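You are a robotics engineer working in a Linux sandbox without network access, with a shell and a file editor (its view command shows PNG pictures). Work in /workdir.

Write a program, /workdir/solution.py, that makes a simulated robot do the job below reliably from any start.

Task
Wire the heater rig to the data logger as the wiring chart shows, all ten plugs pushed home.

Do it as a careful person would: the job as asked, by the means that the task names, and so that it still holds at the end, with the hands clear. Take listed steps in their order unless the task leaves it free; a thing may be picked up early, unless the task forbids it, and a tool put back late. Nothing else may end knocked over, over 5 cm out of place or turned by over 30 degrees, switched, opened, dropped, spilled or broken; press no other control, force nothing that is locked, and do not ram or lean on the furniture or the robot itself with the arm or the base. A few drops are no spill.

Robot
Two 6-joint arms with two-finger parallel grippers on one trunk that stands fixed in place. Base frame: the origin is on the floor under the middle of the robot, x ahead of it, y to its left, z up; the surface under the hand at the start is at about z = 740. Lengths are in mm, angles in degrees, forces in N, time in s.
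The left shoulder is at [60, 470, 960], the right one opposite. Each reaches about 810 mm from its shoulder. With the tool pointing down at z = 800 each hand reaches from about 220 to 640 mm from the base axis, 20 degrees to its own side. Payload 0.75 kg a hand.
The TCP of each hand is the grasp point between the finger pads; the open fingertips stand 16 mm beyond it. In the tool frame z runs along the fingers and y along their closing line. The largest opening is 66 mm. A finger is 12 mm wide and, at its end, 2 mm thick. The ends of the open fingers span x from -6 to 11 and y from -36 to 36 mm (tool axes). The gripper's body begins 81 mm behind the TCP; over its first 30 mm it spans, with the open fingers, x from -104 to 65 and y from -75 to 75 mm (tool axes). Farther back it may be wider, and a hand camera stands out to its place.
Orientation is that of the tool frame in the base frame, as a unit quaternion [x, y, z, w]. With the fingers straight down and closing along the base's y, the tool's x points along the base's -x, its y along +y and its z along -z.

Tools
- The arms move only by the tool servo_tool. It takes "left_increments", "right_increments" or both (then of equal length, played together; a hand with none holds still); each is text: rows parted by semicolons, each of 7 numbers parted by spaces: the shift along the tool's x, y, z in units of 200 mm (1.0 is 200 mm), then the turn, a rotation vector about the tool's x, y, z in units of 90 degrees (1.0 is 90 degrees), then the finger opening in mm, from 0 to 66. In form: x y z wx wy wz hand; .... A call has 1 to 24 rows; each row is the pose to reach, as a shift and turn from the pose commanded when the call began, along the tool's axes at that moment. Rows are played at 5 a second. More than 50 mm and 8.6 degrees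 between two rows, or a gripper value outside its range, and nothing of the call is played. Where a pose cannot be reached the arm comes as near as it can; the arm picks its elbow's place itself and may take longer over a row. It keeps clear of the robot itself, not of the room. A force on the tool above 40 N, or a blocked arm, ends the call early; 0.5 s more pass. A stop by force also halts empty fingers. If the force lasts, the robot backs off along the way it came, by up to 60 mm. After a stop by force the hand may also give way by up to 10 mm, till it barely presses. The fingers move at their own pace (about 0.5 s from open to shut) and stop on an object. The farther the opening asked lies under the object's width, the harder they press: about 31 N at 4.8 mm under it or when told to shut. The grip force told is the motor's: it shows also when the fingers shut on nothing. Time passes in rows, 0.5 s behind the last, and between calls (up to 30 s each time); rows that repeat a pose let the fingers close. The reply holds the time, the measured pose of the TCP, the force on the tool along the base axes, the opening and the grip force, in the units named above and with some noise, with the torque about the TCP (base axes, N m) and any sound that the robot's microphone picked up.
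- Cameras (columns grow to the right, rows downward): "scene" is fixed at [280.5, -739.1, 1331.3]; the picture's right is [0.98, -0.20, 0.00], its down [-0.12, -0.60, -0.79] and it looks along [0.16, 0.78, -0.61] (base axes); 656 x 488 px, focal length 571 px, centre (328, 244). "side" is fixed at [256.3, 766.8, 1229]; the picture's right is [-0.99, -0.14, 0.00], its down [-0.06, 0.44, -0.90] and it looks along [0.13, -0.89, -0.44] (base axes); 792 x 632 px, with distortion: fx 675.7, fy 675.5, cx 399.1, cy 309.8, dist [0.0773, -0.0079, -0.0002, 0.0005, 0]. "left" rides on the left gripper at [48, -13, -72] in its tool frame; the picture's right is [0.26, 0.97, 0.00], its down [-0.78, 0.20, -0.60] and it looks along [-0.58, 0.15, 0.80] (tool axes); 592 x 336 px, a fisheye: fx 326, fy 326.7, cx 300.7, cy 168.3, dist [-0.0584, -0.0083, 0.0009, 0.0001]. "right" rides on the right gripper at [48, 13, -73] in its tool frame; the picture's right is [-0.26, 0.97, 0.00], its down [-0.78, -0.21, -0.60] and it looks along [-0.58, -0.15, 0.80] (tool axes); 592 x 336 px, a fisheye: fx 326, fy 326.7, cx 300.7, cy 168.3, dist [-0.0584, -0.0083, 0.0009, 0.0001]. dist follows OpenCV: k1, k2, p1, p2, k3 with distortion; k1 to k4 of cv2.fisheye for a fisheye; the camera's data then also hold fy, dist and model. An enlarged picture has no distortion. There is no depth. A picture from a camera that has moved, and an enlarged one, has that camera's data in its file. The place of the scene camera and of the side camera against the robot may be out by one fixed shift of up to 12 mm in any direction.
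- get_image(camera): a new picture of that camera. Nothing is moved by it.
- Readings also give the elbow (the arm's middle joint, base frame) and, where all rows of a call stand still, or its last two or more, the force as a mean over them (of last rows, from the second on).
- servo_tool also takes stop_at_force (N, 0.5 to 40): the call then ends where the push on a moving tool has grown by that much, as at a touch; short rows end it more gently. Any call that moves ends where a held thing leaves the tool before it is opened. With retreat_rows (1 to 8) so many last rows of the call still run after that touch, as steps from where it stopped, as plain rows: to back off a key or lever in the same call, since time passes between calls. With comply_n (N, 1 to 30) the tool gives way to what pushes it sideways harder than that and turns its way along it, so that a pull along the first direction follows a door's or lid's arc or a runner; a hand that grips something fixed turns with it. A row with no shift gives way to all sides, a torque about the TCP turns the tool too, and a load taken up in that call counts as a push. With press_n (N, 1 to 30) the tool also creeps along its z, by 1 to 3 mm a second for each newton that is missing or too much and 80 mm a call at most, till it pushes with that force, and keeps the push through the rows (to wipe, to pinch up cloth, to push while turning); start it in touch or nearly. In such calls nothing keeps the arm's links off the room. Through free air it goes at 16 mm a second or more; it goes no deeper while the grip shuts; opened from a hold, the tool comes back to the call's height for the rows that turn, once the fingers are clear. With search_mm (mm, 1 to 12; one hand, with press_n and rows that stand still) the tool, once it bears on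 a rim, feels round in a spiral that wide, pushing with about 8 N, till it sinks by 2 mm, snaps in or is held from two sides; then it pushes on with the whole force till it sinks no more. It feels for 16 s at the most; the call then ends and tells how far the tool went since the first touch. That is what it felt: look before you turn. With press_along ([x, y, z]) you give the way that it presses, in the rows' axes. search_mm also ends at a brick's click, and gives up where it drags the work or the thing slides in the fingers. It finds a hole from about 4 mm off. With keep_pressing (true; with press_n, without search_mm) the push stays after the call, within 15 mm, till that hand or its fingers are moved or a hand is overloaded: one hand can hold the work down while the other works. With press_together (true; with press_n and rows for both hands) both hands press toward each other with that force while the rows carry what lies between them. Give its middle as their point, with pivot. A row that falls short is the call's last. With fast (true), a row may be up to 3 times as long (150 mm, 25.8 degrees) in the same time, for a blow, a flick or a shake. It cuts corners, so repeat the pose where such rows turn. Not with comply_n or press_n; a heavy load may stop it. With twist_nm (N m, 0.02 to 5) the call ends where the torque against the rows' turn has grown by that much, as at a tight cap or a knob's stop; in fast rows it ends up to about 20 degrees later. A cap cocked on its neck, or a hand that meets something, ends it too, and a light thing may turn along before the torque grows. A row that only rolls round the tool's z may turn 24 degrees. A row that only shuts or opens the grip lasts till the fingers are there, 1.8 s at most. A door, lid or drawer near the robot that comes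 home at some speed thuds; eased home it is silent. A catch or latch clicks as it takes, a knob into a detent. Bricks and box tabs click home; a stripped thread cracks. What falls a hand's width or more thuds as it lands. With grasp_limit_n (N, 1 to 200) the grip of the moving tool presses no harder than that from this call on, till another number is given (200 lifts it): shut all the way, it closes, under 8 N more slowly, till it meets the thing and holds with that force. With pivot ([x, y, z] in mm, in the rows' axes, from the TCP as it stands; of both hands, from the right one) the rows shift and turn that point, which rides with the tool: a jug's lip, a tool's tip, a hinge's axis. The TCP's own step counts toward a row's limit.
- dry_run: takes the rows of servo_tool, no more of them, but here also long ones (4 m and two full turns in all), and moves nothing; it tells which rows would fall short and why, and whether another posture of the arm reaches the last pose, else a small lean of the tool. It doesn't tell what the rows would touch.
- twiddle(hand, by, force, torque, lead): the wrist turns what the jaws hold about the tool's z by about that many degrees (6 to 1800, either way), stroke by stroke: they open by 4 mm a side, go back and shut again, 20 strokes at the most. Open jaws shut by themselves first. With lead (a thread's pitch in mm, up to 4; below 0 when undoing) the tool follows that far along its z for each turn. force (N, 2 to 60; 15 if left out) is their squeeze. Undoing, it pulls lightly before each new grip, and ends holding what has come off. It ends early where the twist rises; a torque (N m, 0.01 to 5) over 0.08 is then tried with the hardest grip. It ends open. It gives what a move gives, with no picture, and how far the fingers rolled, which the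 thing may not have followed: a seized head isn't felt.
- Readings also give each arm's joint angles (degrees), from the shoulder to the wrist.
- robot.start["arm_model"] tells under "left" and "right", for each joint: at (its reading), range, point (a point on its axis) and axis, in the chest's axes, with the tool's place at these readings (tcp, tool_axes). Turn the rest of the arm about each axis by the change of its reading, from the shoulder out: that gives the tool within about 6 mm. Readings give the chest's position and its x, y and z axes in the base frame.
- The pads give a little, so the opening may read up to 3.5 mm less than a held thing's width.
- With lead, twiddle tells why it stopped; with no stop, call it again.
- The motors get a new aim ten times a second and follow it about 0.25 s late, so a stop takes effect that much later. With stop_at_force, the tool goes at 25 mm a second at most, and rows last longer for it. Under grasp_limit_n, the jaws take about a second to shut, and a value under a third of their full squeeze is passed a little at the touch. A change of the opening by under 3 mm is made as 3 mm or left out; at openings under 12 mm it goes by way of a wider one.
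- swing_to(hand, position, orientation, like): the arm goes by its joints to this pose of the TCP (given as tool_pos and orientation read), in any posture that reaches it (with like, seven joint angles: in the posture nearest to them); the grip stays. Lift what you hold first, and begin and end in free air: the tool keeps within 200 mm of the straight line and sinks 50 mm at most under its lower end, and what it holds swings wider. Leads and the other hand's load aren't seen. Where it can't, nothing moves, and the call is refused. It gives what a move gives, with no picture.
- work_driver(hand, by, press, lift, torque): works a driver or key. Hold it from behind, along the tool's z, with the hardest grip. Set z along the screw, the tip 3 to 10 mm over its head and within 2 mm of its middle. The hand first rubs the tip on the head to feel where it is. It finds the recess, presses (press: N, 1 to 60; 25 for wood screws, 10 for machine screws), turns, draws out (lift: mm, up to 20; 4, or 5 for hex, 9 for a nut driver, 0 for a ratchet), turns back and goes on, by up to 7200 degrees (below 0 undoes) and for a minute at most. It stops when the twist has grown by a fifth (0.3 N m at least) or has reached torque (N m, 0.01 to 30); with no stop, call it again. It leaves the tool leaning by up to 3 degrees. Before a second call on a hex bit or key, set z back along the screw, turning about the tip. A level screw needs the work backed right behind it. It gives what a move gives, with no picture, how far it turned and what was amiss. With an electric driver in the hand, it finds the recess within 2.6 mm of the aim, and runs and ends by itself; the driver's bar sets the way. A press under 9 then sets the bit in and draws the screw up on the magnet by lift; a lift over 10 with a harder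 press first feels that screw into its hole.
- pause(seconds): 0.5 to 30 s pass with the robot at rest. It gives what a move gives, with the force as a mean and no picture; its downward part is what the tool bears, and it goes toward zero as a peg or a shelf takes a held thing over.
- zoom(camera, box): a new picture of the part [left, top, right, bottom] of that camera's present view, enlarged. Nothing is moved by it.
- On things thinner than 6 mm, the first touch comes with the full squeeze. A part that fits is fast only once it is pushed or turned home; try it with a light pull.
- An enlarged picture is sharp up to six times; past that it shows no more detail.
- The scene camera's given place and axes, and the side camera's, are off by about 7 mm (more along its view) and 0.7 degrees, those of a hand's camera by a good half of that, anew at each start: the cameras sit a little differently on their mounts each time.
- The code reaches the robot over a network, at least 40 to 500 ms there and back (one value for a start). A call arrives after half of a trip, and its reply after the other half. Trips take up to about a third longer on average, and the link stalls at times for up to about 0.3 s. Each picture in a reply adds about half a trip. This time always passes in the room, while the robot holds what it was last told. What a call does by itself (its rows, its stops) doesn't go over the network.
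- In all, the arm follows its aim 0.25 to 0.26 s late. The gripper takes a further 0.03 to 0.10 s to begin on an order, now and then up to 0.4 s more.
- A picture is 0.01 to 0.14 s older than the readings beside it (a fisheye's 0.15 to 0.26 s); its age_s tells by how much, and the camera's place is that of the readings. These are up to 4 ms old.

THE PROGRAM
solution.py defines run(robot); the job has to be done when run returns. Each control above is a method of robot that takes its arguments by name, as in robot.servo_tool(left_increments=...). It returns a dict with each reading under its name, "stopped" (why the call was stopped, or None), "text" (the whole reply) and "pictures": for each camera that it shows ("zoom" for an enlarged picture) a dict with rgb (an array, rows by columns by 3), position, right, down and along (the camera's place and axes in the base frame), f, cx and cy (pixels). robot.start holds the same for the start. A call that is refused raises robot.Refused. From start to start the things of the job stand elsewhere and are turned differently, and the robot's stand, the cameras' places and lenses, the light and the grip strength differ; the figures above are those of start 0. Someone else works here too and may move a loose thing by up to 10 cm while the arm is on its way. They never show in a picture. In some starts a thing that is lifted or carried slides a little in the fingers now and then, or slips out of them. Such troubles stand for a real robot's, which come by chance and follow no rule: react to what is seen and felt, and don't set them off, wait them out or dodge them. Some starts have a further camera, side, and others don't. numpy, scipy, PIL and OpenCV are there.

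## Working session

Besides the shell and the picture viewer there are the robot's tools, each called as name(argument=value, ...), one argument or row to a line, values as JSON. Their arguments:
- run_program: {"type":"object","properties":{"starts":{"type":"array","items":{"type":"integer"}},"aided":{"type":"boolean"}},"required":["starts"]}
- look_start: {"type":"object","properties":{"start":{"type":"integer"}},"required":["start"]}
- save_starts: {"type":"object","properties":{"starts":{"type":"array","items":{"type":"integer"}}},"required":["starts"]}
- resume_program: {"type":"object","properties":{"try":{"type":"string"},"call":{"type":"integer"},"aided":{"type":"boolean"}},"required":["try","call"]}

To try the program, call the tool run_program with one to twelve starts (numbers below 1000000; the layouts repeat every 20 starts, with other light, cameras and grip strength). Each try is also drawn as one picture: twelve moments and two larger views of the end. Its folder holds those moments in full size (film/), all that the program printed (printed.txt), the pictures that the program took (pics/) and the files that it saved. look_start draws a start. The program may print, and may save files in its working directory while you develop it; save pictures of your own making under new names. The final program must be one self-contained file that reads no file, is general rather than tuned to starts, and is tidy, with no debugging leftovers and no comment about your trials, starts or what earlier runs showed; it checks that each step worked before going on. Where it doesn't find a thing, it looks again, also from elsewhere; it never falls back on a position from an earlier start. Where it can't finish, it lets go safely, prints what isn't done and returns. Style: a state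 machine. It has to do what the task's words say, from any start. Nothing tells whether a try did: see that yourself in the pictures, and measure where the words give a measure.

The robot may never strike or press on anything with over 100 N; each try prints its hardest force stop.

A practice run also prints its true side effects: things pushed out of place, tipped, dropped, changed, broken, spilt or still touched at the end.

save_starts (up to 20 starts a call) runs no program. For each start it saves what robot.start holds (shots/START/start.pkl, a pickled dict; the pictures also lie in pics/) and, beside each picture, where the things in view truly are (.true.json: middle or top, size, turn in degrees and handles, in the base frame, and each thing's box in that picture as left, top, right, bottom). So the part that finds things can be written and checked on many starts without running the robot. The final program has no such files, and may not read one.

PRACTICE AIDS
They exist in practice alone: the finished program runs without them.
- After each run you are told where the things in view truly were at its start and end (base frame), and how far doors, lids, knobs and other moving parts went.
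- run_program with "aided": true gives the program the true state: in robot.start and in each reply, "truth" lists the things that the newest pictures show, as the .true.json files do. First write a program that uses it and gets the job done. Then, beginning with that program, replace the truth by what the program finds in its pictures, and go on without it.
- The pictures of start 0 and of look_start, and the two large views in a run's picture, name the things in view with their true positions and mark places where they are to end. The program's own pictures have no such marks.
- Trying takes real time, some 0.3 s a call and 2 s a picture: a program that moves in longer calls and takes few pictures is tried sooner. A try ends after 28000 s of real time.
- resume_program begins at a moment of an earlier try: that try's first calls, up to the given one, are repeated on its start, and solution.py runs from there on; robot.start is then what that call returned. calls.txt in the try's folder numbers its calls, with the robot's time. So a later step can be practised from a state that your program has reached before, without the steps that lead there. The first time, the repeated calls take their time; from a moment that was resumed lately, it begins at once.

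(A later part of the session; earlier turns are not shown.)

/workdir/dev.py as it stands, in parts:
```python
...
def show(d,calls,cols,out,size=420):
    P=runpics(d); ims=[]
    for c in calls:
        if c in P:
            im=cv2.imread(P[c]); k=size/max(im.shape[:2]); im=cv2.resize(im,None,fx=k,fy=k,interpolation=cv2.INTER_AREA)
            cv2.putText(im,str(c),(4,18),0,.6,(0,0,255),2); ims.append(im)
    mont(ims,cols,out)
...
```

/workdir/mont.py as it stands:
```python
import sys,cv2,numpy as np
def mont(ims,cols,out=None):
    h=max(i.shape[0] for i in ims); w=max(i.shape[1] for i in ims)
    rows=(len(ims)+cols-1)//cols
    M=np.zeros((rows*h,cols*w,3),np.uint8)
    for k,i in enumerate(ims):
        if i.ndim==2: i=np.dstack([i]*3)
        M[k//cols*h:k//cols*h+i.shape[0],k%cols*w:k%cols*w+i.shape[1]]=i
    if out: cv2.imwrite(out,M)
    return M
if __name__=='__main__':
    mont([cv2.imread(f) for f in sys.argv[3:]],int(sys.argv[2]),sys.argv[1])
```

```bash
cd /workdir && cat src/d_face.py src/e_kin.py src/f_fingers.py src/g_find.py
```

```text
# ---------------------------------------------------------------- the socket panels

TABLE_Z = 740.0
UP = np.array([0.0, 0.0, 1.0])
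SOCKET_PITCH = 45.0
SOCKET_HEIGHT = 36.0
PATCH_HALF_HEIGHT = 9.0
PATCH_THICKNESS = 0.3


def blobs(picture, cue, least_area):
    """The middles of the patches of one colour, largest first."""
    mask = (picture.cues[..., cue] > picture.levels[cue]).astype(np.uint8)
    outlines = cv2.findContours(mask, cv2.RETR_EXTERNAL, cv2.CHAIN_APPROX_SIMPLE)[0]
    found = []
    for outline in sorted(outlines, key=cv2.contourArea, reverse=True):
        area = cv2.contourArea(outline)
        if area > max(least_area, 0.8 * cv2.contourArea(cv2.convexHull(outline))):
            m = cv2.moments(outline)
            found.append(np.array([m["m10"], m["m01"]]) / m["m00"])
    return found


class Panel:
    """The front of a box: the origin is its middle socket, x goes into the box, y to the left, z up."""

    def __init__(self, name, sockets, blocks):
        self.name, self.labels, self.shapes = name, list(sockets), list(sockets.values())
        self.blocks = np.array(blocks, float)
        self.pose = None
        self.lettering = {}
        patches, holes = [], []
        for index, shape in enumerate(self.shapes):
            middle = self.socket(index)[:3, 3]
            half = shape.width / 2 + (1.5 if shape is THERMOCOUPLE else 2.0)
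            corners = middle + np.array([(-PATCH_THICKNESS, y * half, z * PATCH_HALF_HEIGHT)
                                         for y, z in ((-1, -1), (1, -1), (1, 1), (-1, 1))])
            patches += [Edges.line(a, b, (middle - (a + b) / 2) * [0, 1, 1], shape.cue)
                        for a, b in zip(corners, np.roll(corners, 1, 0))]
            holes += [Edges.ring(middle + [0, y, 0], radius + 0.55, DARK, 16) for y, radius in shape.pins]
        self.patches, self.holes = Edges.join(patches), Edges.join(holes)

    @staticmethod
    def socket(index):
        return shift(y=SOCKET_PITCH * (2 - index))

    def contrast(self, picture, poses, hidden=None):
        """For each pose, how many points of the patches' borders have their colour inside and not outside."""
        edges = self.patches[::2]
        values, seen = [], True
        for depth in (1.8, -1.8):
            pixels = picture.project(np.array([apply(T, edges.points + depth * unit(edges.inward)) for T in poses]))
            values.append(sample(picture.cues, pixels)[:, np.arange(len(edges)), edges.cue])
            seen = seen & picture.inside(pixels)
            if hidden is not None:
                seen = seen & (sample(hidden.astype(np.uint8), pixels) == 0)
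        return (np.clip((values[0] - values[1]) / 0.2, 0, 1) * seen).sum(1)

    def find(self, picture, hidden=None):
        """The panel's pose from pairs of colour patches, with the share of all its borders that agree."""
        spots = {cue: blobs(picture, cue, 12)[:10] for cue in picture.levels}
        guesses = []
        for a, b in itertools.combinations(range(len(self.shapes)), 2):
            for pair in itertools.product(spots[self.shapes[a].cue], spots[self.shapes[b].cue]):
                rays = picture.rays(np.array(pair))
                if rays[:, 0].min() < 0.1 or np.array_equal(*pair):
                    continue
                rays = rays / rays[:, :1]
                across = rays[0] - rays[1]
                roll = np.degrees(np.arctan2(across[2], across[1]))
                place = picture.eye + rays[0] * SOCKET_PITCH * (b - a) / norm(across)
                if abs(roll) < 15 and abs(place[2] - TABLE_Z - SOCKET_HEIGHT) < 50:
                    guesses.append(frame(place, roll=roll) @ inv(self.socket(a)))
        if not guesses:
            return None, 0.0
        fits = [fit_pose(picture, guesses[k], lambda _: self.patches, (5, 4, 3, 2, 1, 0.6, 0.5), hidden=hidden)
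                for k in np.argsort(-self.contrast(picture, guesses, hidden))[:4]]
        pose, _, count = max(fits, key=lambda fit: fit[2])
        return pose, count / len(self.patches)

    def track(self, picture, start, reach, hidden=None, spread=(8, 8, 8, 2, 2, 2)):
        """The panel's pose near a known one, with the count of border and lettering points that agree."""
        steps = np.arange(-np.ceil(reach / 2), np.ceil(reach / 2) + 1) * 2
        guesses = [start @ shift(0, y, z) for y in steps for z in steps]
        nearness = np.array([np.hypot(y, z) for y in steps for z in steps]) * 0.1
        best = guesses[np.argmax(self.contrast(picture, guesses, hidden) - nearness)]
        options = dict(prior=start, spread=spread, hidden=hidden)
        marks = Edges.join([self.patches, self.holes])
        pose = fit_pose(picture, best, lambda _: marks, (3, 2, 1.2), **options)[0]
        marks = Edges.join([marks] + list(self.lettering.values()))
        pose, _, count = fit_pose(picture, pose, lambda _: marks, (1.0, 0.6, 0.4, 0.3), **options)
        return pose, count

    def learn_lettering(self, picture, pose, hidden):
        """Keeps the outlines of the labels that this picture shows whole, as further edges to track."""
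        for index in range(len(self.shapes)):
            middle = self.socket(index)[1, 3]
            y, z = np.meshgrid(middle + np.arange(-21, 21, 0.2), np.arange(15, 32, 0.2))
            grid = np.stack([0 * y, y, z], -1)
            pixels = picture.project(apply(pose, grid))
            if index in self.lettering or not picture.inside(pixels).all() or sample(hidden.astype(np.uint8), pixels).any():
                continue
            grey = cv2.GaussianBlur(sample(picture.rgb, pixels).mean(2), (0, 0), 1.0)
            slope_z, slope_y = np.gradient(grey)
            level = (np.percentile(grey, 4) + np.percentile(grey, 96)) / 2
            outlines = cv2.findContours((grey > level).astype(np.uint8), cv2.RETR_LIST, cv2.CHAIN_APPROX_NONE)[0]
            u, v = np.concatenate([outline[::9, 0] for outline in outlines]).T
            slope = np.c_[0 * u, slope_y[v, u], slope_z[v, u]]
            keep = norm(slope) > 0.5 * np.percentile(norm(slope), 90)
            points = grid[v, u] + 0.2 * unit(slope) * ((level - grey[v, u]) / np.maximum(norm(slope), 1e-3))[:, None]
            self.lettering[index] = Edges(points, np.cross([1, 0, 0], unit(slope)), -unit(slope), DARK)[keep]


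def make_panels():
    case = [((0, -120, -40), (110, 120, 46)), ((4, -130, -40), (110, 130, -32))]
    heat_sink = [((10, 35, 40), (90, 115, 100))]
    rig = Panel("heater rig", {"BASE": THERMOCOUPLE, "FIN": THERMOCOUPLE, "AIR": THERMOCOUPLE,
                               "HEATER": HEATER, "FAN": FAN}, case + heat_sink)
    logger = Panel("data logger", {"CH 1": THERMOCOUPLE, "CH 2": THERMOCOUPLE, "CH 3": THERMOCOUPLE,
                                   "TACHO": FAN, "24 V": HEATER}, case)
    return rig, logger


# ---------------------------------------------------------------- the arms

class Chain:
    """The kinematics of one arm, over its six joints that move."""

    def __init__(self, model, chest):
        self.used = [k for k, (low, high) in enumerate(model["range"]) if high > low]
        self.at = np.array(model["at"])[self.used]
        self.low, self.high = np.array(model["range"])[self.used].T
        self.points = apply(chest, np.array(model["point"])[self.used])
        self.axes = unit(np.array(model["axis"])[self.used]) @ chest[:3, :3].T
        self.tool = np.eye(4)
        self.tool[:3, :3] = Rotation.from_matrix(np.array(model["tool_axes"]).T).as_matrix()
        self.tool[:3, 3] = model["tcp"]
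        self.tool = chest @ self.tool

    def forward(self, joints):
        """The tool's pose, and its shift (mm) and turn (degrees) in base axes for a degree of each joint."""
        T, points, axes = np.eye(4), [], []
        for point, axis, turn in zip(self.points, self.axes, joints - self.at):
            points.append(apply(T, point))
            axes.append(T[:3, :3] @ axis)
            step = twist(np.r_[0, 0, 0, axis * turn])
            step[:3, 3] = point - step[:3, :3] @ point
            T = T @ step
        T = T @ self.tool
        return T, np.c_[np.radians(np.cross(axes, T[:3, 3] - points)), axes].T

    def solve(self, pose, joints):
        """The joint angles near the given ones that reach a pose, or None."""
        weight = np.array([1, 1, 1, 3, 3, 3.0])
        for _ in range(40):
            T, jacobian = self.forward(joints)
            error = difference(pose, T) * weight
            if norm(error) < 0.01:
                return joints
            A = jacobian * weight[:, None]
            step = np.linalg.solve(A.T @ A + 0.01 * np.eye(6), A.T @ error)
            joints = np.clip(joints + step * min(1.0, 20 / np.abs(step).max()), self.low, self.high)
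        return None


def difference(A, B):
    """The shift (mm) and turn (degrees), in base axes, that take pose B to pose A."""
    return np.r_[A[:3, 3] - B[:3, 3], np.degrees(cv2.Rodrigues(A[:3, :3] @ B[:3, :3].T)[0].ravel())]


def hand_pose(position, yaw, tilt):
    """The tool with its fingers down, their tips swung forward by tilt, facing this yaw."""
    return frame(position, yaw) @ frame(pitch=180 - tilt)


# ---------------------------------------------------------------- the fingers

FINGER_LENGTH = 16.0


def finger_lines(gap, side):
    """A fingertip's corners (far, near, outer) in the tool frame, and the ways its far and outer edges run back."""
    far, near = np.array([[-1.8, side * gap / 2, FINGER_LENGTH], [8.2, side * gap / 2, FINGER_LENGTH]])
    return far, near, near + [0, side * 1.8, 0], np.array([-0.354, side * 0.098, -1]), np.array([0.192, side * 0.459, -1])


def finger_edges(gap):
    parts = []
    for side in (1, -1):
        far, near, outer, far_edge, outer_edge = finger_lines(gap, side)
        parts += [Edges.line(far, far + 38 * far_edge, [1, side, 0], DARK, 1.3, 2.0),
                  Edges.line(outer, outer + 23 * outer_edge, [-1, 0, 0], DARK, 1.0, 2.0),
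                  Edges.line(near, far, [0, side, -0.3], DARK, 0.6, 0.8)]
    return Edges.join(parts)


def finger_mask(picture, tool, gap, margin=4):
    """The pixels that the fingers hide."""
    mask = np.zeros((picture.height, picture.width), np.uint8)
    for side in (1, -1):
        far, near, outer, far_edge, outer_edge = finger_lines(gap, side)
        for back in range(0, 80, 10):
            corners = [(far + k * far_edge, near + k * outer_edge * [1, 0, 1], outer + k * outer_edge)
                       for k in (back, back + 10)]
            fill_hull(mask, picture.project(apply(tool, np.concatenate(corners))))
    return cv2.dilate(mask, np.ones((2 * margin + 1,) * 2, np.uint8)) > 0


# ---------------------------------------------------------------- finding plugs

def thick_spots(picture, shape):
    """The pixels at the middles of the patches of a plug's colour that are too thick to be cable."""
    x, y = np.meshgrid(np.arange(-260.0, 260), np.arange(-260.0, 260))
    middle = picture.on_plane(np.array([picture.width, picture.height]) / 2, np.array([0, 0, TABLE_Z]), UP)
    pixels = picture.project(np.stack([middle[0] + x, middle[1] + y, 0 * x + TABLE_Z + 10], -1))
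    mask = (sample(picture.cues, pixels)[..., shape.cue] > picture.levels[shape.cue]) & picture.inside(pixels)
    mask = (mask & (sample(picture.hidden.astype(np.uint8), pixels) == 0)).astype(np.uint8)
    if shape is THERMOCOUPLE:
        mask = cv2.morphologyEx(mask, cv2.MORPH_CLOSE, disc(1))
    core = cv2.distanceTransform(mask, cv2.DIST_L2, 3)
    body = cv2.dilate((core > 4.4).astype(np.uint8), disc(4))
    ridge = cv2.GaussianBlur(body.astype(np.float32), (0, 0), 8)
    peaks = (ridge == cv2.dilate(ridge, disc(7))) & (ridge > 0.25)
    return pixels[peaks][np.argsort(-ridge[peaks])][:10]


def cue_at(picture, poses, points, cue):
    """A cue at some points of a frame; for several poses of that frame, one row for each."""
    poses = np.asarray(poses)
    places = np.asarray(points, float) @ np.swapaxes(poses[..., :3, :3], -1, -2) + poses[..., None, :3, 3]
    return sample(picture.cues, picture.project(np.atleast_3d(places.T).T))[..., cue].reshape(places.shape[:-1])


def cue_grid(picture, poses, xs, ys, z, cue):
    """A cue on a level grid in a plug's frame, with x and y as the last two axes."""
    values = cue_at(picture, poses, [(x, y, z) for x in xs for y in ys], cue)
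    return values.reshape(*values.shape[:-1], len(xs), len(ys))


def cable_colour(picture, shape, poses):
    behind = -shape.length - np.arange(12, 20, 2.5)
    return np.median(cue_grid(picture, poses, behind, np.arange(-4, 5, 2), 0, shape.cue).max(-1), -1)


def boot_contrast(picture, shape, poses):
    body = cue_grid(picture, poses, np.linspace(6 - shape.length, -6, 3), (-4, 4), shape.height / 2, DARK)
    boot = cue_grid(picture, poses, -shape.length - np.arange(1, 10, 1.5), (0,), 1, DARK)[..., 0]
    return np.sort(boot, -1)[..., -2:].mean(-1) - np.median(body, (-2, -1))


def signs_of_plug(picture, shape, pose):
    """How many of three signs show at this pose: the black boot, the cable behind it and the bright pins."""
    def darkness(ys, z):
        return cue_grid(picture, pose, np.linspace(0.45, 0.9, 4) * shape.pin_length, ys, z, DARK).min(1)

    pins = max(np.median(darkness((y - radius - 2.2, y + radius + 2.2), 0) - darkness(y + np.linspace(-radius, radius, 5), 1))
               for y, radius in shape.pins)
    cable = cable_colour(picture, shape, pose)
    return sum((boot_contrast(picture, shape, pose) > 0.45, cable > picture.levels[shape.cue], pins > 0.1))


def likeness(picture, shape, poses):
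    """A quick score for a plug at each pose: its colour within its outline, none around it, its boot and cable."""
    corners = shape.corners - shape.middle
    inner = cue_at(picture, poses, shape.middle + corners - 1.5 * np.sign(corners), shape.cue)
    outer = cue_at(picture, poses, shape.middle + corners + 3 * np.sign(corners) * [1, 1, 0], shape.cue)
    return (4 * inner.mean(1) - 2 * outer.mean(1) + 0.5 * cable_colour(picture, shape, poses)
            + 0.4 * np.clip(boot_contrast(picture, shape, poses), 0, 0.8))


def fits_from(picture, shape, guesses, count, reaches, spread):
    """Fits from the few most likely of many guesses, each with the share of its outline that agrees."""
    tried = []
    for k in np.argsort(-likeness(picture, shape, guesses))[:100]:
        corners = apply(guesses[k], shape.corners)
        if len(tried) < count and all(norm(corners - other).max() > 4 for other in tried):
            tried.append(corners)
            yield shape.fit(picture, guesses[k], reaches, hidden=picture.hidden, spread=spread)


def best_fit(*search):
    return max(fits_from(*search), key=lambda fit: fit[1])


class Lying:
    """A plug that lies loose; its shape is that of its kind, or the sideways one."""

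    def __init__(self, kind, shape, pose, rating=0.0):
        self.kind, self.shape, self.pose, self.rating = kind, shape, pose, rating

    @property
    def middle(self):
        return apply(self.pose, self.shape.middle)

    def shows_mark(self, picture, roll=0):
        """Whether the K and the screw are on the side that such a roll would bring to the top."""
        top = self.pose @ frame(roll=-roll)
        dark = cue_grid(picture, top, np.arange(-30, -4, 0.5), np.arange(-8, 8, 0.5), self.kind.height / 2, DARK)
        return np.mean(dark > np.median(dark) + 0.4) > 0.008


def plug_at(picture, kind, pixel):
    """The plug that lies on the bench at this pixel, or None."""
    best = None
    for shape in (kind, kind.sideways) if kind is THERMOCOUPLE else (kind,):
        middle = picture.on_plane(pixel, np.array([0, 0, TABLE_Z + shape.height / 2 + 0.5]), UP)
        slides = np.array([shift(shape.length / 2 + x, y) for x in range(-9, 10, 3) for y in range(-6, 7, 2)])
        guesses = np.concatenate([frame(middle, yaw) @ slides for yaw in range(0, 360, 8)])
        for pose, share in fits_from(picture, shape, guesses, 4, (3, 2, 1), (4, 4, 2, 4, 2.5, 10)):
            signs = signs_of_plug(picture, shape, pose)
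            shown = in_view(picture, apply(pose, np.concatenate([shape.outline, kind.outline]))).mean()
            rating = share * shown + 0.15 * signs - 0.08 * (shape is not kind)
            if shown > 0.85 and signs >= 2 and rating > (best.rating if best else 0.92):
                best = Lying(kind, shape, pose, rating)
            if best and best.rating > 1.3:
                return best
    return best


def merged(plugs):
    """One of each set of sightings of the same plug, the best first."""
    kept = []
    for plug in sorted(plugs, key=lambda plug: -plug.rating):
        if all(norm((plug.middle - other.middle)[:2]) > 0.5 * plug.kind.width + 7 for other in kept):
            kept.append(plug)
    return kept


def find_plugs(picture, kind):
    """The plugs of one kind that a picture shows."""
    return merged(filter(None, (plug_at(picture, kind, pixel) for pixel in thick_spots(picture, kind))))


def gap_to_face(picture, shape, pose):
    """How far a plug in its socket stands off the box, from where the socket's colour patch ends above it."""
    ahead = np.arange(-3, 14, 0.2)
    across = np.linspace(-0.3, 0.3, 7) * shape.width
    level = frame(pose[:3, 3], angles(pose)[0])
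    colour = np.median(cue_grid(picture, level, ahead, across, PATCH_HALF_HEIGHT, shape.cue), 1)
    coloured = np.flatnonzero(colour > (np.median(colour[:5]) + colour.min()) / 2)
    return ahead[coloured[-1]] + PATCH_THICKNESS if np.ptp(colour) > 0.15 else None


def clutter(picture, plug):
    """A function that tells for points whether a cable or another plug shows there (1), or nothing can be seen."""
    coloured = np.any([picture.cues[..., cue] > level for cue, level in picture.levels.items()], 0)
    own = cover(picture, [apply(plug.pose, plug.shape.corners)], 2)
    image = np.where(picture.hidden, 0.2, coloured & ~own).astype(np.float32)

    def at(points):
        pixels = picture.project(np.reshape(points, (1, -1, 3)))
        return np.where(picture.inside(pixels), sample(image, pixels), 0.2)[0]

    return at
```

```bash
cd /workdir && cat src/h_hand.py src/i_calib.py src/j_bench.py; cat xdev.py dev.py tr.py replay.py
```

```text
# ---------------------------------------------------------------- moving the hands

FRICTION_BAND = np.array([0.3, 0.7, 0.38, 0.35, 0.25, 0.4])
STIFFNESS = np.array([1.45, 4.0, 5.0, 0.87, 2.1, 0.5])
FULL_OPENING = 66.0
MAX_ROWS = 24


class Trouble(Exception):
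    """A step did not work out as planned."""


class Hand:
    """One arm with its gripper and camera. Its poses are corrected for the joints' zero errors."""

    def __init__(self, robot, name):
        self.robot, self.name = robot, name
        self.side = 1 if name == "left" else -1
        self.chain = Chain(robot.start["arm_model"][name], shift(*robot.start["chest position"]))
        self.offsets = np.zeros(6)
        self.snaps = 0
        self.note(robot.start)
        self.aim = self.joints
        self.sag, self.play, self.strain = np.zeros((3, 6))
        self.opening = FULL_OPENING
        self.lens = Picture(robot.start["pictures"][name])
        self.camera = inv(self.reading) @ self.lens.pose

    def note(self, reply):
        self.reading = shift(*reply[self.name + "_tool_pos"])
        self.reading[:3, :3] = Rotation.from_quat(reply[self.name + "_orientation"]).as_matrix()
        rounded = np.array(reply[self.name + "_joint angles"])[self.chain.used]
        exact = self.chain.solve(self.reading, rounded)
        self.joints = rounded if exact is None else exact
        self.gap = reply[self.name + "_finger_gap"]
        self.force = np.array(reply[self.name + "_wrist_force"])
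        self.snaps += "snap" in str(reply.get("heard"))

    @property
    def pose(self):
        return self.chain.forward(self.joints + self.offsets)[0]

    def reach(self, pose, near=None, bend=12.0):
        """The joint readings at which the hand has this pose with the elbow bent at least so much, or None."""
        joints = self.chain.solve(pose, (self.joints if near is None else near) + self.offsets)
        return None if joints is None or joints[2] < bend else joints - self.offsets

    def route(self, goal, step, near=None):
        """Joint readings along the straight way to a pose, slowing down towards its end."""
        near = self.joints if near is None else near
        start = self.chain.forward(near + self.offsets)[0]
        way = difference(goal, start)
        count = max(1, int(np.ceil(max(norm(way[:3]) / step, norm(way[3:]) / min(6.0, step / 2)))))
        shares = np.arange(1, count + 1) / count
        if count > 1 and step > 10:
            shares = np.r_[shares[:-1], 1 - 0.45 / count, 1 - 0.15 / count, 1]
        route = [near]
        for share in shares:
            pose = twist(np.r_[start[:3, 3] + share * way[:3], share * way[3:]])
            pose[:3, :3] = pose[:3, :3] @ start[:3, :3]
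            route.append(self.reach(pose, route[-1], 3.0))
            if route[-1] is None or np.abs(route[-1] - route[-2]).max() > 25:
                raise Trouble(f"the {self.name} hand cannot reach {np.round(goal[:3, 3])}")
        return route[1:]

    def aims(self, route, push):
        """What to command for a route: ahead of each joint by its friction, and by its give under the push."""
        jacobian = self.chain.forward(route[-1])[1]
        strain = np.degrees(jacobian[:3].T @ push) / 1000 / STIFFNESS
        aims, last, play = [], self.joints, self.play
        for k, joints in enumerate(route, 1):
            moving = np.abs(joints - last) > 0.02
            play = np.where(moving, np.sign(joints - last) * FRICTION_BAND, play)
            aims.append(joints + self.sag + play + self.strain + (strain - self.strain) * k / len(route))
            last = np.where(moving, joints, last)
        self.strain = strain
        return aims

    def rows(self, aims):
        steps = [untwist(inv(self.chain.forward(self.aim)[0]) @ self.chain.forward(aim)[0]) for aim in aims]
        return ";".join(" ".join(f"{value:.6f}" for value in (*step[:3] / 200, *step[3:] / 90, self.opening))
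                        for step in steps)

    def follow(self, aims, reply, in_touch):
        """Keeps account of the command and of where each joint stands within its friction band."""
        last_aim, last_joints = self.aim, self.joints
        self.note(reply)
        if reply["stopped"]:
            self.aim = self.joints
            self.sag, self.play, self.strain = np.zeros((3, 6))
            return
        for aim in aims:
            self.play = np.clip(self.play + aim - self.aim, -FRICTION_BAND, FRICTION_BAND)
            self.aim = aim
        moved = self.joints - last_joints
        freed = (np.abs(moved) > 0.1) & (np.abs(self.aim - last_aim) < 3) & (moved * (self.aim - last_aim) > 0)
        self.play = np.where(freed, np.sign(moved) * FRICTION_BAND, self.play)
        if not in_touch:
            self.sag = self.aim - self.joints - self.play

    def look(self, point=None, field=100.0):
        """A picture: the whole view, or one enlarged to so many millimetres around a point."""
        if point is None:
            reply = self.robot.get_image(camera=self.name)
        else:
            self.lens.pose = self.pose @ self.camera
            size = np.array([self.lens.width, self.lens.height])
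            half = np.clip(self.lens.focal[0] * field / 2 / norm(point - self.lens.eye), 45, size[1] / 2 - 1)
            middle = np.clip(self.lens.project(point), half, size - 1 - half)
            reply = self.robot.zoom(camera=self.name, box=[int(v) for v in (*middle - half, *middle + half)])
        picture = Picture(next(iter(reply["pictures"].values())))
        picture.pose = self.pose @ self.camera
        picture.hidden = finger_mask(picture, self.pose, self.gap)
        return picture


def play(routes, hold=1, push=(0, 0, 0), in_touch=False, least_rows=1):
    """Takes hands along their routes together; at the end they push with the given force."""
    robot = next(iter(routes)).robot
    count = max(least_rows, *(len(route) for route in routes.values()))
    aims = {}
    for hand, route in routes.items():
        along = np.array([hand.joints] + list(route))
        times = np.linspace(0, len(route), count + 1)[1:]
        route = np.array([np.interp(times, np.arange(len(along)), column) for column in along.T]).T
        aims[hand] = hand.aims(route, np.asarray(push, float))
        aims[hand] += aims[hand][-1:] * hold
    for first in range(0, count + hold, MAX_ROWS):
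        part = {hand: aims[hand][first:first + MAX_ROWS] for hand in routes}
        reply = robot.servo_tool(**{hand.name + "_increments": hand.rows(part[hand]) for hand in routes})
        for hand in routes:
            hand.follow(part[hand], reply, in_touch)
        if reply["stopped"]:
            raise Trouble(reply["stopped"])


def move(hand, goal, step=26.0, **options):
    """Takes a hand straight to a pose."""
    play({hand: hand.route(goal, step)}, **options)


def set_opening(hand, opening):
    hand.opening = float(np.clip(opening, 0, FULL_OPENING))
    play({hand: [hand.joints]}, hold=3, in_touch=True)


# ---------------------------------------------------------------- calibration

OFFSET_SPREAD = np.array([1.0, 0.7, 1.0, 2.5, 2.0, 2.5])


def view_pose(hand, point, distance, yaw, tilt):
    """The pose from which the hand's camera looks at a point between the open fingers."""
    pose = hand_pose([0, 0, 0], yaw, tilt)
    eye = hand.camera[:3, 3]
    pose[:3, 3] = point - apply(pose, eye + distance * unit(np.array([0, 0, 8.0]) - eye))
    return pose


def calibrate_mount(hand):
    """Finds how the camera really sits on the gripper from the outline of the open fingers."""
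    picture = hand.look(hand.pose[:3, 3], 90)
    edges = finger_edges(hand.gap)
    starts = [hand.pose @ shift(x, y) for x in (0, -6, 6) for y in (0, -6, 6)]
    fits = [fit_pose(picture, start, lambda _: edges, (7, 5, 3, 2, 1, 0.6), hand.pose, (5, 5, 5, 0.4, 0.4, 0.4))
            for start in starts]
    fingers, share, _ = max(fits, key=lambda fit: fit[1])
    if share > 0.7:
        hand.camera = inv(fingers) @ picture.pose
    return share > 0.7


class PanelView:
    """The sockets of a panel as one hand saw them, in the tool's frame."""

    def __init__(self, hand, panel, picture, pose):
        sockets = apply(pose, [panel.socket(index)[:3, 3] for index in range(len(panel.shapes))])
        pixels = picture.project(sockets)
        seen = picture.inside(pixels, 20) & (sample(picture.hidden.astype(np.uint8), pixels[None])[0] == 0)
        self.hand, self.panel, self.joints, self.indices = hand, panel, hand.joints, np.flatnonzero(seen)
        self.picture = picture
        self.sockets, self.eye = apply(inv(hand.pose), sockets[seen]), apply(inv(hand.pose), picture.eye)

    def learn_lettering(self):
        picture = self.picture
        picture.pose = self.hand.chain.forward(self.joints + self.hand.offsets)[0] @ self.hand.camera
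        pose = self.panel.track(picture, self.panel.pose, 3, picture.hidden, (3, 3, 3, 0.3, 0.05, 0.3))[0]
        self.panel.learn_lettering(picture, pose, picture.hidden)

    def misfit(self, offsets, panel_pose):
        tool = self.hand.chain.forward(self.joints + offsets)[0]
        error = apply(inv(tool) @ panel_pose, [self.panel.socket(i)[:3, 3] for i in self.indices]) - self.sockets
        rays = unit(self.sockets - self.eye)
        depth = (error * rays).sum(1, keepdims=True)
        across = error - rays * depth
        return np.r_[across.mean(0) / 0.5, (across - across.mean(0)).ravel() / 0.3,
                     depth.mean() / 1.5, (depth - depth.mean()).ravel() / 1.5]


def calibrate_arms(hands, panels, views):
    """Fits the joints' zero errors and the panels' places so that all views agree."""
    def unpack(x):
        poses = [frame([px, py, TABLE_Z + SOCKET_HEIGHT], yaw) for px, py, yaw in x[12:].reshape(-1, 3)]
        return dict(zip(hands, x[:12].reshape(2, 6))), dict(zip(panels, poses))

    def misfit(x):
        offsets, poses = unpack(x)
        parts = [view.misfit(offsets[view.hand], poses[view.panel]) for view in views]
        for hand in hands:
            drift = hand.chain.forward(hand.joints)[1][:3] @ offsets[hand]
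            parts += [offsets[hand] / OFFSET_SPREAD, drift / 8]
        return np.concatenate(parts)

    start = np.concatenate([hand.offsets for hand in hands]
                           + [[*panel.pose[:2, 3], angles(panel.pose)[0]] for panel in panels])
    fit = least_squares(misfit, start, loss="soft_l1", f_scale=2.0, max_nfev=20)
    offsets, poses = unpack(fit.x)
    for hand in hands:
        hand.offsets = offsets[hand]
    for panel in panels:
        panel.pose = poses[panel]
    return np.sqrt(np.mean(fit.fun ** 2))


# ---------------------------------------------------------------- keeping clear of things

@functools.lru_cache(maxsize=None)
def hand_points(gap):
    """Points on the outside of the gripper, in the tool frame."""
    points = []
    for side in (1, -1):
        for back in (0, 8, 16, 25, 35, 45, 57, 75, 95):
            flare = min(back, 57)
            points += [(x, side * (gap / 2 + 1.8 + 0.46 * flare), FINGER_LENGTH - back)
                       for x in (-1.8 - 0.2 * flare, 8.2 + 0.2 * flare)]
    points += itertools.product((-27, 0, 27), (-75, -50, -25, 0, 25, 50, 75), (-81, -110))
    points += itertools.product((-104, -78, -52), (-25, 0, 25), (-81, -125))
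    points += itertools.product((45, 66), (-25, 0, 25), (-66, -110))
    points += itertools.product((-35, 35), (-45, 45), (-140, -170, -200, -240))
    return np.array(points, float)


class Block:
    """A box-shaped obstacle between two corners in some frame."""

    def __init__(self, pose, low, high):
        self.into, self.low, self.high = inv(pose), np.asarray(low, float), np.asarray(high, float)

    @staticmethod
    def around(pose, shape):
        return Block(pose, shape.outline.min(0), shape.outline.max(0))

    def distance(self, points):
        """The least distance from these points; below zero if one lies within."""
        local = apply(self.into, points)
        beyond = np.maximum(self.low - local, local - self.high)
        return (norm(np.maximum(beyond, 0)) + np.minimum(beyond.max(1), 0)).min()


def clearance(blocks, points):
    return min((block.distance(points) for block in blocks), default=np.inf)


def plan_way(hand, goal, blocks, load=(), step=26.0):
    """Three routes, up, across and down, that take the hand and its load to the goal clear of the blocks."""
    points = np.concatenate([hand_points(round(max(hand.gap, hand.opening))), np.reshape(load, (-1, 3))])
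    start = hand.pose
    least = min(12.0, clearance(blocks, apply(start, points)) - 1.5, clearance(blocks, apply(goal, points)) - 1.5)
    low = min(start[2, 3], goal[2, 3])
    for rise, back in ((0, 0), (0, 40), (40, 0), (40, 50), (0, 90), (90, 0), (90, 60), (150, 0), (150, 70)):
        stops = [shift(-back * (pose[2, 3] < 900), 0, max(0.0, low + rise - pose[2, 3])) @ pose
                 for pose in (start, goal)]
        routes, near = [], hand.joints
        try:
            for last, pose in itertools.pairwise((start, *stops, goal)):
                routes.append(hand.route(pose, step, near) if norm(difference(pose, last)) > 0.5 else [])
                near = routes[-1][-1] if routes[-1] else near
        except Trouble:
            continue
        poses = (hand.chain.forward(joints + hand.offsets)[0] for route in routes for joints in route)
        if all(clearance(blocks, apply(pose, points)) > least for pose in poses):
            return routes
    raise Trouble(f"the {hand.name} hand has no clear way to {np.round(goal[:3, 3])}")


def follow_ways(ways):
    """Plays the planned routes of one hand or both."""
    for legs in zip(*ways.values()):
        if any(legs):
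            play({hand: route for hand, route in zip(ways, legs) if route})


# ---------------------------------------------------------------- ways to take hold of a plug

BOOT_WIDTH = 7.0


class Grip:
    """A way to take a lying plug. Only a firm one will do for plugging in; the others serve to move it."""

    def __init__(self, along, tilt, lean, margin, height, firm):
        self.along, self.tilt, self.lean, self.margin, self.height, self.firm = along, tilt, lean, margin, height, firm
        self.by_boot = along > 34

    def width(self, plug):
        return BOOT_WIDTH if self.by_boot else plug.shape.width

    def opening(self, plug):
        return self.width(plug) + 2 * self.margin

    def base(self, plug):
        """The level frame at the point of the plug's axis that is gripped."""
        yaw, pitch, _ = angles(plug.pose)
        return frame(apply(plug.pose, [-self.along, 0, 0]), yaw, np.clip(pitch, -15, 15))

    def place(self, plug):
        """The tool's pose, and by how much the bench keeps the fingertips from their full depth."""
        base = self.base(plug) @ frame(roll=self.lean)
        tool = base @ shift(z=-3) @ hand_pose([0, 0, 0], 0, self.tilt) @ shift(-3.2, 0, -FINGER_LENGTH)
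        floor = np.clip(apply(plug.pose, plug.shape.corners)[:, 2].min(), TABLE_Z - 3, TABLE_Z + 2)
        tips = apply(tool, [(x, y * (self.opening(plug) / 2 + 1), FINGER_LENGTH) for x in (-1.8, 8.2) for y in (-1, 1)])
        short = max(0.0, floor + self.height - tips[:, 2].min()) / base[2, 2]
        return shift(*short * base[:3, 2]) @ tool, short

    def above(self, plug, height):
        """The tool's pose so far back on its way down."""
        tool = self.place(plug)[0]
        return shift(*height * unit(UP + unit(UP - tool[:3, 1] * tool[2, 1]))) @ tool

    def footprints(self, plug):
        """Points on the bench that each finger sweeps as it comes down and closes."""
        across = self.width(plug) / 2 + np.linspace(1.0, self.margin + 4, 6)
        return [apply(self.base(plug), [(x, side * y, -2) for x in np.arange(-8, 9, 2) for y in across])
                for side in (1, -1)]

    def held(self, plug):
        """Where the plug will be in the tool's frame once the pads have lined it up."""
        tool = self.place(plug)[0]
        return inv(tool) @ plug.pose if self.by_boot else lined_up(inv(tool) @ plug.pose, plug.shape)

    def can_roll(self, plug, way):
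        """Whether the hand can roll the plug far enough this way, with this grip, that it falls on its next side."""
        if plug.shape is plug.kind:
            return self.by_boot and self.lean * way <= -24
        return not self.firm and not self.by_boot and self.lean == 0

    def resembles(self, other):
        """How much it counts against this grip that the other one has failed."""
        return 0.7 * self.firm + 1.5 * ((self.along, self.height) == (other.along, other.height))

    def cost(self, plug, busy):
        """How poor this grip is, or None if the fingers would not get hold."""
        short, skew = self.place(plug)[1], abs(self.lean - angles(plug.pose)[2])
        if short > (2.2 if self.by_boot else 3.8 if self.firm else 6.0) or skew > 27 and not self.by_boot:
            return None
        crowd = sum(np.sqrt(busy(points).mean()) for points in self.footprints(plug))
        cost = crowd * (4.0 if self.height < 4 else 1.5) + 0.25 * short + 0.02 * skew + 0.15 * (5.5 - self.margin)
        if self.firm:
            return cost + 0.06 * abs(self.along - 21) + 0.04 * abs(self.tilt - 25)
        return cost + 3.5 + 0.8 * self.by_boot + 0.01 * abs(self.tilt - 15)


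def lined_up(in_hand, shape):
    """A plug's pose in the tool's frame, set square and midway between the pads."""
    ahead = unit(in_hand[:3, 0] * [1, 0, 1])
    pose = np.eye(4)
    pose[:3, :3] = np.c_[ahead, [0, 1, 0], np.cross(ahead, [0, 1, 0])]
    pose[:3, 3] = apply(in_hand, shape.middle) * [1, 0, 1] - pose[:3, :3] @ shape.middle
    return pose


def both_ways(*values):
    return sorted({sign * value for value in values for sign in (1, -1)}, key=abs)


GRIPS = ([Grip(*way, True) for way in itertools.product((21, 16, 26, 11), (25, 18, 11), both_ways(0, 6, 11, 16),
                                                        (5.5, 3.5), (1.4, 4.6))]
         + [Grip(*way, False) for way in itertools.product((17, 27, 8), (15, 0, -15), both_ways(0, 10, 17, 23),
                                                           (4.0,), (1.0, 4.6))]
         + [Grip(42.5 - tilt / 12, tilt, lean, 4.0, 0.5, False)
            for tilt in (15, 0, -10) for lean in both_ways(0, 10, 18, 24, 28, 32)])


import pickle, time, copy
np.set_printoptions(precision=1, suppress=True, linewidth=200)
_print = print
class Spy:
    def __init__(s, robot): s.r = robot; s.log = []; s.start = robot.start; s.Refused = robot.Refused
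    def __getattr__(s, n):
        if n.startswith('__'): raise AttributeError(n)
        def f(**k):
            r = getattr(s.r, n)(**k); q = dict(r)
            if q.get('pictures'): q['pictures'] = {c: {a: b for a, b in p.items() if a != 'rgb'} for c, p in r['pictures'].items()}
            s.log.append((n, k, q))
            for l in r['text'].split('\n'):
                if n == 'servo_tool' and not l.startswith(('left_', 'right_', 'chest', 'clock', 'heard: click', 'left joints', 'right joints', 'stops so')): print('  !', l[:200])
            return r
        return f
LOOKS = {}
def run(robot):
    global print
    spy = Spy(robot); out = open('trace.txt', 'w'); t0 = time.time()
    def print(*a, **k): _print(len(spy.log), *a, **k, file=out, flush=True)
    job = Job(spy)
    look = Hand.look
    def look_(hand, *a, **k):
        p = look(hand, *a, **k)
        LOOKS[len(spy.log)] = dict(hand=hand.name, tool=hand.pose, gap=hand.gap, pose=p.pose.copy(), panels=[q.pose for q in job.panels.values()],
            ends=[(e.label, e.home, e.in_hand, e.face, e.roll, e.plug and e.plug.pose) for l in job.leads for e in l.ends], end=job.end and job.end.label)
        return p
    Hand.look = look_
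    for name in STATES.split():
        def wrap_(f, name=name):
            def g():
                print('==', name, round(time.time() - t0), round(time.process_time()), job.end.label if job.end else '')
                r = f()
                if name == 'survey':
                    for h in job.hands: print('  loose', [(p.kind.name[0] + '' * (p.kind is p.shape) + 's' * (p.kind is not p.shape), *p.middle.round().astype(int).tolist(), round(angles(p.pose)[0]), round(float(p.rating), 2)) for p in job.loose.get(h, [])])
                return r
            g.__name__ = name; return g
        if hasattr(job, name): setattr(job, name, wrap_(getattr(job, name)))
    try: MAIN(job)
    except Exception:
        import traceback; print(traceback.format_exc()); _print('CRASH')
    finally:
        pickle.dump((robot.start, spy.log), open('log.pkl', 'wb')); pickle.dump(LOOKS, open('looks.pkl', 'wb'))
        _print('home', sum(e.home for l in job.leads for e in l.ends), 'setbacks', job.setbacks, 'real s', round(time.time() - t0))
STATES = 'calibrate survey choose fetch pair carry insert push check regrip inspect recover give_up finish'
def MAIN(job): job.run()
import json,glob,pickle,cv2,numpy as np
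from scipy.spatial.transform import Rotation as Rot
from scipy.optimize import least_squares
from mont import mont
np.set_printoptions(precision=2,suppress=True,linewidth=170)
def load(png):
    d=json.load(open(png[:-4]+'.json')); d['rgb']=cv2.imread(png)[:,:,::-1].copy(); return d
def src(g,*names):
    import glob
    for f in sorted(glob.glob('/workdir/src/*.py')):
        if not names or f.split('/')[-1][0] in names: exec(compile(open(f).read(),f,'exec'),g)
def tool(r,h):
    T=np.eye(4); T[:3,:3]=Rot.from_quat(r[h+'_orientation']).as_matrix(); T[:3,3]=r[h+'_tool_pos']; return T
def draw(p,sets,k=1,crop=None):
    im=cv2.resize(np.clip(p.rgb[:,:,::-1],0,255).astype(np.uint8),None,fx=k,fy=k,interpolation=cv2.INTER_CUBIC)
    allp=[]
    for P,c in sets:
        U=(p.project(P)+.5)*k-.5 if np.shape(P)[-1]==3 else (P+.5)*k-.5
        allp.append(U.reshape(-1,2))
        for u in U.reshape(-1,2):
            if abs(u).max()<1e4: cv2.circle(im,(int(u[0]*16),int(u[1]*16)),10,c,-1,cv2.LINE_AA,4)
    if crop:
        m=np.concatenate(allp); m=(m.min(0)+m.max(0))/2; im=cv2.getRectSubPix(im,(crop,crop),(float(round(m[0]))-.5,float(round(m[1]))-.5))
    return im
def truth(s):
    T={}
    for f in glob.glob(f'/workdir/shots/{s}/pics/*.true.json')+glob.glob(f'/workdir/shots/{s}/*.true.json'):
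        d=json.load(open(f)); d=d if isinstance(d,list) else d.get('things',d)
        for t in d: T[json.dumps({k:v for k,v in t.items() if k!='box'})]=t
    return list(T.values())
def pic(l,g):
    return g['Picture'](dict(rgb=l['rgb'],position=l['pose'][:3,3],right=l['pose'][:3,0],down=l['pose'][:3,1],along=l['pose'][:3,2],f=l['f'][0],cx=l['c'][0]+.5,cy=l['c'][1]+.5))
def runpics(d):
    """call number -> png"""
    calls=[l.split() for l in open(d+'/calls.txt')]
    n=[int(c[0]) for c in calls if c[-1] in('zoom','get_image')]
    f=[p for p in sorted(glob.glob(d+'/pics/*.png'),key=lambda p:int(p.split('/')[-1].split('_')[0])) if not p.split('/')[-1].startswith('000')]
    return dict(zip(n,f))
def show(d,calls,cols,out,size=420):
    P=runpics(d); ims=[]
    for c in calls:
        if c in P:
            im=cv2.imread(P[c]); k=size/max(im.shape[:2]); im=cv2.resize(im,None,fx=k,fy=k,interpolation=cv2.INTER_AREA)
            cv2.putText(im,str(c),(4,18),0,.6,(0,0,255),2); ims.append(im)
    mont(ims,cols,out)
def looks(d,g,calls=None):
    P=runpics(d); L=pickle.load(open(d+'/looks.pkl','rb')); out={}
    for c,l in L.items():
        if calls is not None and c not in calls: continue
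        p=g['Picture'](load(P[c])); p.pose=l['pose']; p.hidden=g['finger_mask'](p,l['tool'],l['gap']); p.info=l; out[c]=p
    return out
"""short view of a trace: tr.py RUN [from to]"""
import sys,re
L=open(sys.argv[1]+'/trace.txt').read().split('\n')
if len(sys.argv)>2:
    a,b=int(sys.argv[2]),int(sys.argv[3])
    for l in L:
        m=re.match(r'(\d+) ',l)
        if m and a<=int(m[1])<=b and '== ' not in l: print(re.sub(r'\s+',' ',l).replace('np.float64','')[:170])
else:
    out=[]
    for l in L:
        if re.match(r'\d+ (\w+: |connecting|not conn|all ten)',l) and 'pushed' not in l or 'Trace' in l or 'Error' in l or 'stopped' in l and '!' not in l: out.append(re.sub(r'\s+',' ',l)[:110])
        elif 'pushed' in l: out.append(re.sub(r'pushed with |snapped home|,','',l).strip())
    print(' | '.join(out))
"""replay a run with its own solution.py and the new xdev, to get looks.pkl"""
from dev import *
import sys,os
d=os.path.abspath(sys.argv[1]); N=int(sys.argv[2]); start,log=pickle.load(open(d+'/log.pkl','rb')); P=runpics(d)
class Stop(BaseException): pass
class R:
    class Refused(Exception): pass
    def __init__(s): s.start=start; s.n=0
    def __getattr__(s,name):
        def f(**k):
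            if s.n>=N: raise Stop
            n,kk,r=log[s.n]; s.n+=1
            assert n==name,(s.n,n,name); r=dict(r)
            if s.n in P: r['pictures']={c:dict(p,rgb=cv2.imread(P[s.n])[:,:,::-1].copy()) for c,p in r['pictures'].items()}
            return r
        return f
code=open(d+'/solution.py').read().split('import pickle, time, copy')[0]+open('xdev.py').read()
os.makedirs('v/rp',exist_ok=True); os.chdir('v/rp'); g={}; exec(code,g)
try: g['run'](R())
except Stop: pass
os.system(f'cp looks.pkl {d}/')
```

```bash
cd /workdir && ls runs && python tr.py runs/013_start40 520 700 | head -80
```

```text
002_start0
003_start0
003_start9
004_start0
005_start3
006_start0
006_start1
006_start2
006_start3
006_start4
006_start5
006_start6
006_start7
006_start8
006_start9
007_start7
007_start8
008_start7
008_start8
009_start0
010_start0
011_start0
012_start21
012_start22
012_start23
012_start24
012_start25
012_start26
012_start27
012_start28
012_start29
012_start30
012_start31
012_start32
013_start40
013_start42
013_start46
520 AIR [11.6 -0.2 0.1] 0.73 54 [-25.4 3.1 -2.3]
521 AIR: pushed with 25 N, snapped home
525 loose []
525 loose []
527 BASE gap 0.7 0.74 [0.2 0.5 0.4] [-0.1 0.1 -0.2]
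529 FIN gap 0.7 0.74 [-0.7 0.2 1.2] [-0.1 -0. -0.3]
531 AIR gap 1.1 0.74 [-1.5 -0.1 1.3] [ 0.9 -0.3 0.2]
533 HEATER gap -0.1 0.69 [-0.8 -0.4 1.6] [ 0.4 -3.2 0.2]
535 FAN gap -2.3 0.53 [0.7 0. 1.5] [-0.5 -0.2 45.1]
538 CH 1 gap 1.5 0.73 [-4.8 1.2 1.8] [0.4 0.1 0.1]
540 CH 2 gap 4.1 0.75 [-3. -0.3 1.8] [0.5 0.2 0. ]
542 CH 3 gap 4.1 0.6 [-3.6 0.9 3.5] [ 1. -4.4 0.1]
544 TACHO gap -0.1 0.55 [ 0.4 -0.1 -1.6] [ 0.6 -4.5 4.3]
546 24 V gap 0.7 0.75 [0.3 0.8 0.5] [-1.9 -0. 1.2]
549 CH 2 gap 4.5 0.75 [-2.7 0.5 1.8] [0.5 0.1 0.1]
552 near 0.66 [ 1.1 -0.2 -0.9 -0. -0.1 -0.3]
554 down 0.7 [1. 0.3 0.7] [ 0.1 -0.9 2.2]
556 CH 2 [11.5 0.1 0.6] 0.69 40 [1.1 0.8 2.2]
558 CH 2 [12. -0.5 0.1] 0.7 12 [-21.3 -5.3 0.9]
560 CH 2 [12.2 -1. -0.1] 0.71 12 [-18.3 3.5 3.7]
562 CH 2 [12.3 -1.1 -0.1] 0.69 11 [-15.2 7.3 -2.4]
564 CH 2 [12.4 -1.2 -0.2] 0.67 12 [-22.1 8.5 -4.8]
565 ! stopped in row 3 (right hand): the arm was blocked; the commanded pose is now the measured one
566 CH 2 [11.8 0.2 0.5] 0.64 43 [ 0.6 -1. 1.9]
567 CH 2: pushed with 33 N, no snap heard
573 CH 2 gap 2.9 0.74 [-2.7 -0.1 1.7] [-0.1 0.7 0.1]
576 near 0.68 [ 0.9 0.2 -1.3 -0.1 0. -0.5]
578 down 0.1 [-0.9 0.7 0.1] [-0.7 -0.9 1.6]
580 CH 2 [11.7 0.1 0.5] 0.72 39 [-5.3 -1.7 1.1]
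582 CH 2 [11.7 0.1 0.5] 0.72 40 [-15.2 2. 4.2]
584 CH 2 [11.6 0.2 0.6] 0.7 41 [-22.6 -0.8 4.7]
586 CH 2 [11.6 0.2 0.6] 0.68 42 [-22.7 3.3 4.9]
588 CH 2 [11.7 0.2 0.6] 0.68 40 [-29.2 0.1 5.1]
589 ! stopped in row 3 (right hand): the arm was blocked; the commanded pose is now the measured one
590 CH 2 [11.5 0.3 0.7] 0.71 41 [-1.4 -0.2 2.2]
591 CH 2: pushed with 33 N, no snap heard
597 CH 2 gap 3.5 0.74 [-3.1 -0.1 1.4] [-0.2 0.4 0. ]
600 near 0.7 [ 1.3 0.1 -0.7 -0. 0.1 -0.4]
602 down 0.9 [0.2 0.3 0.9] [-2.6 -2.4 2.8]
604 CH 2 [11.5 0.2 0.6] 0.72 39 [-6.9 -4.8 3.6]
606 CH 2 [11.6 0.2 0.6] 0.71 41 [-14.5 3. 2.9]
608 CH 2 [11.5 0.2 0.6] 0.7 41 [-22.8 0.1 1.5]
610 CH 2 [11.5 0.2 0.6] 0.69 43 [-27.4 -1.6 4.5]
612 CH 2 [11.6 0.4 0.5] 0.69 15 [-32.1 -1.3 4. ]
613 ! stopped in row 3 (right hand): the arm was blocked; the commanded pose is now the measured one
614 CH 2 [11.4 0.4 0.6] 0.69 42 [-1.4 0.3 3.4]
615 CH 2: pushed with 33 N, no snap heard
621 CH 2 gap 3.7 0.74 [-3.3 0.1 1.7] [-0.1 0.6 0. ]
624 near 0.68 [ 1.4 -0.1 -0.5 -0.1 -0.1 -0.3]
626 down 0.8 [-0.8 0.4 0.8] [-0.2 -1. 2.7]
628 CH 2 [11.4 0.3 0.6] 0.72 40 [-4.5 -3.3 4.9]
630 CH 2 [11.5 0.3 0.6] 0.71 41 [-21.4 -6.1 4.5]
632 CH 2 [11.4 0.3 0.6] 0.71 42 [-33.6 -9.4 8.6]
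634 CH 2 [11.4 0.3 0.6] 0.72 41 [-36. -8.5 8.2]
635 ! stopped in row 5 (right hand): the arm was blocked; the commanded pose is now the measured one
636 CH 2 [11.3 0.3 0.6] 0.71 41 [-0.6 -1.4 2.2]
637 ! stopped in row 7 (right hand): the arm was blocked; the commanded pose is now the measured one
638 CH 2 [11.3 0.4 0.6] 0.71 41 [-1.1 -0.4 2.4]
639 CH 2: pushed with 33 N, no snap heard
645 CH 2 gap 3.3 0.67 [-3.4 0.3 2.4] [ 0.4 -2.8 -0.1]
648 near 0.68 [ 1.3 -0.3 -1.9 -0. 3.5 -1. ]
651 down -2.1 [-0.2 -0.8 1.9] [1.1 1.1 0.9]
653 CH 2 [11.4 0.4 0.5] 0.66 40 [-4.5 -2.3 4.8]
655 CH 2 [11.3 0.4 0.6] 0.7 41 [-23.5 -6.4 6.6]
657 CH 2 [11.3 0.4 0.6] 0.71 42 [-27.6 -5.3 4.9]
659 CH 2 [11.3 0.5 0.6] 0.7 40 [-33.3 -6.5 4.5]
660 ! stopped in row 5 (right hand): the arm was blocked; the commanded pose is now the measured one
661 CH 2 [11.2 0.5 0.6] 0.69 41 [-0.6 -0.4 2. ]
662 ! stopped in row 5 (right hand): the force on the tool passed its limit at 40 N (the readings are from after the stop); the commanded pose is now the measured one
662 push: stopped in row 5 (right hand): the force on the tool passed its limit at 40 N (the readings are from after the stop); the commanded pose is now the measured one
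671 CH 2 gap 3.5 0.66 [-3.3 0.6 2.3] [ 0.4 -3.5 0.1]
674 near 0.65 [ 1.1 -0.3 -1.7 -0.1 3.7 -0.9]
676 down -0.7 [-1.7 0. -0.7] [-0.7 -0.9 2.6]
678 CH 2 [11.1 0.5 0.6] 0.7 41 [-5.9 -3.7 5.3]
680 CH 2 [11.2 0.4 0.6] 0.71 43 [-18.4 -3.3 2.1]
682 CH 2 [11.1 0.4 0.6] 0.72 42 [-23. 0.9 4.8]
684 CH 2 [11.1 0.4 0.6] 0.72 41 [-25.8 -0.3 6.9]
686 CH 2 [11.2 0.4 0.5] 0.72 42 [-29.2 1.9 8.1]
687 ! stopped in row 1 (right hand): the arm was blocked; the commanded pose is now the measured one
688 CH 2 [11.1 0.5 0.6] 0.71 42 [-0.7 -1.1 2.9]
```

```bash
cd /workdir && export OMP_NUM_THREADS=1 OPENBLAS_NUM_THREADS=1 && python -c "
from dev import *
show('runs/013_start40',[527,529,531,533,535,538,540,542,544,546,556,566],4,'v/a.png',380)
"; ls runs/013_start40; grep -n -A22 -i "end" runs/013_start40/*.txt | grep -i "plug" | tail -12
```

```text
calls.txt
film
film.png
log.pkl
looks.pkl
pics
printed.txt
solution.py
trace.txt
```

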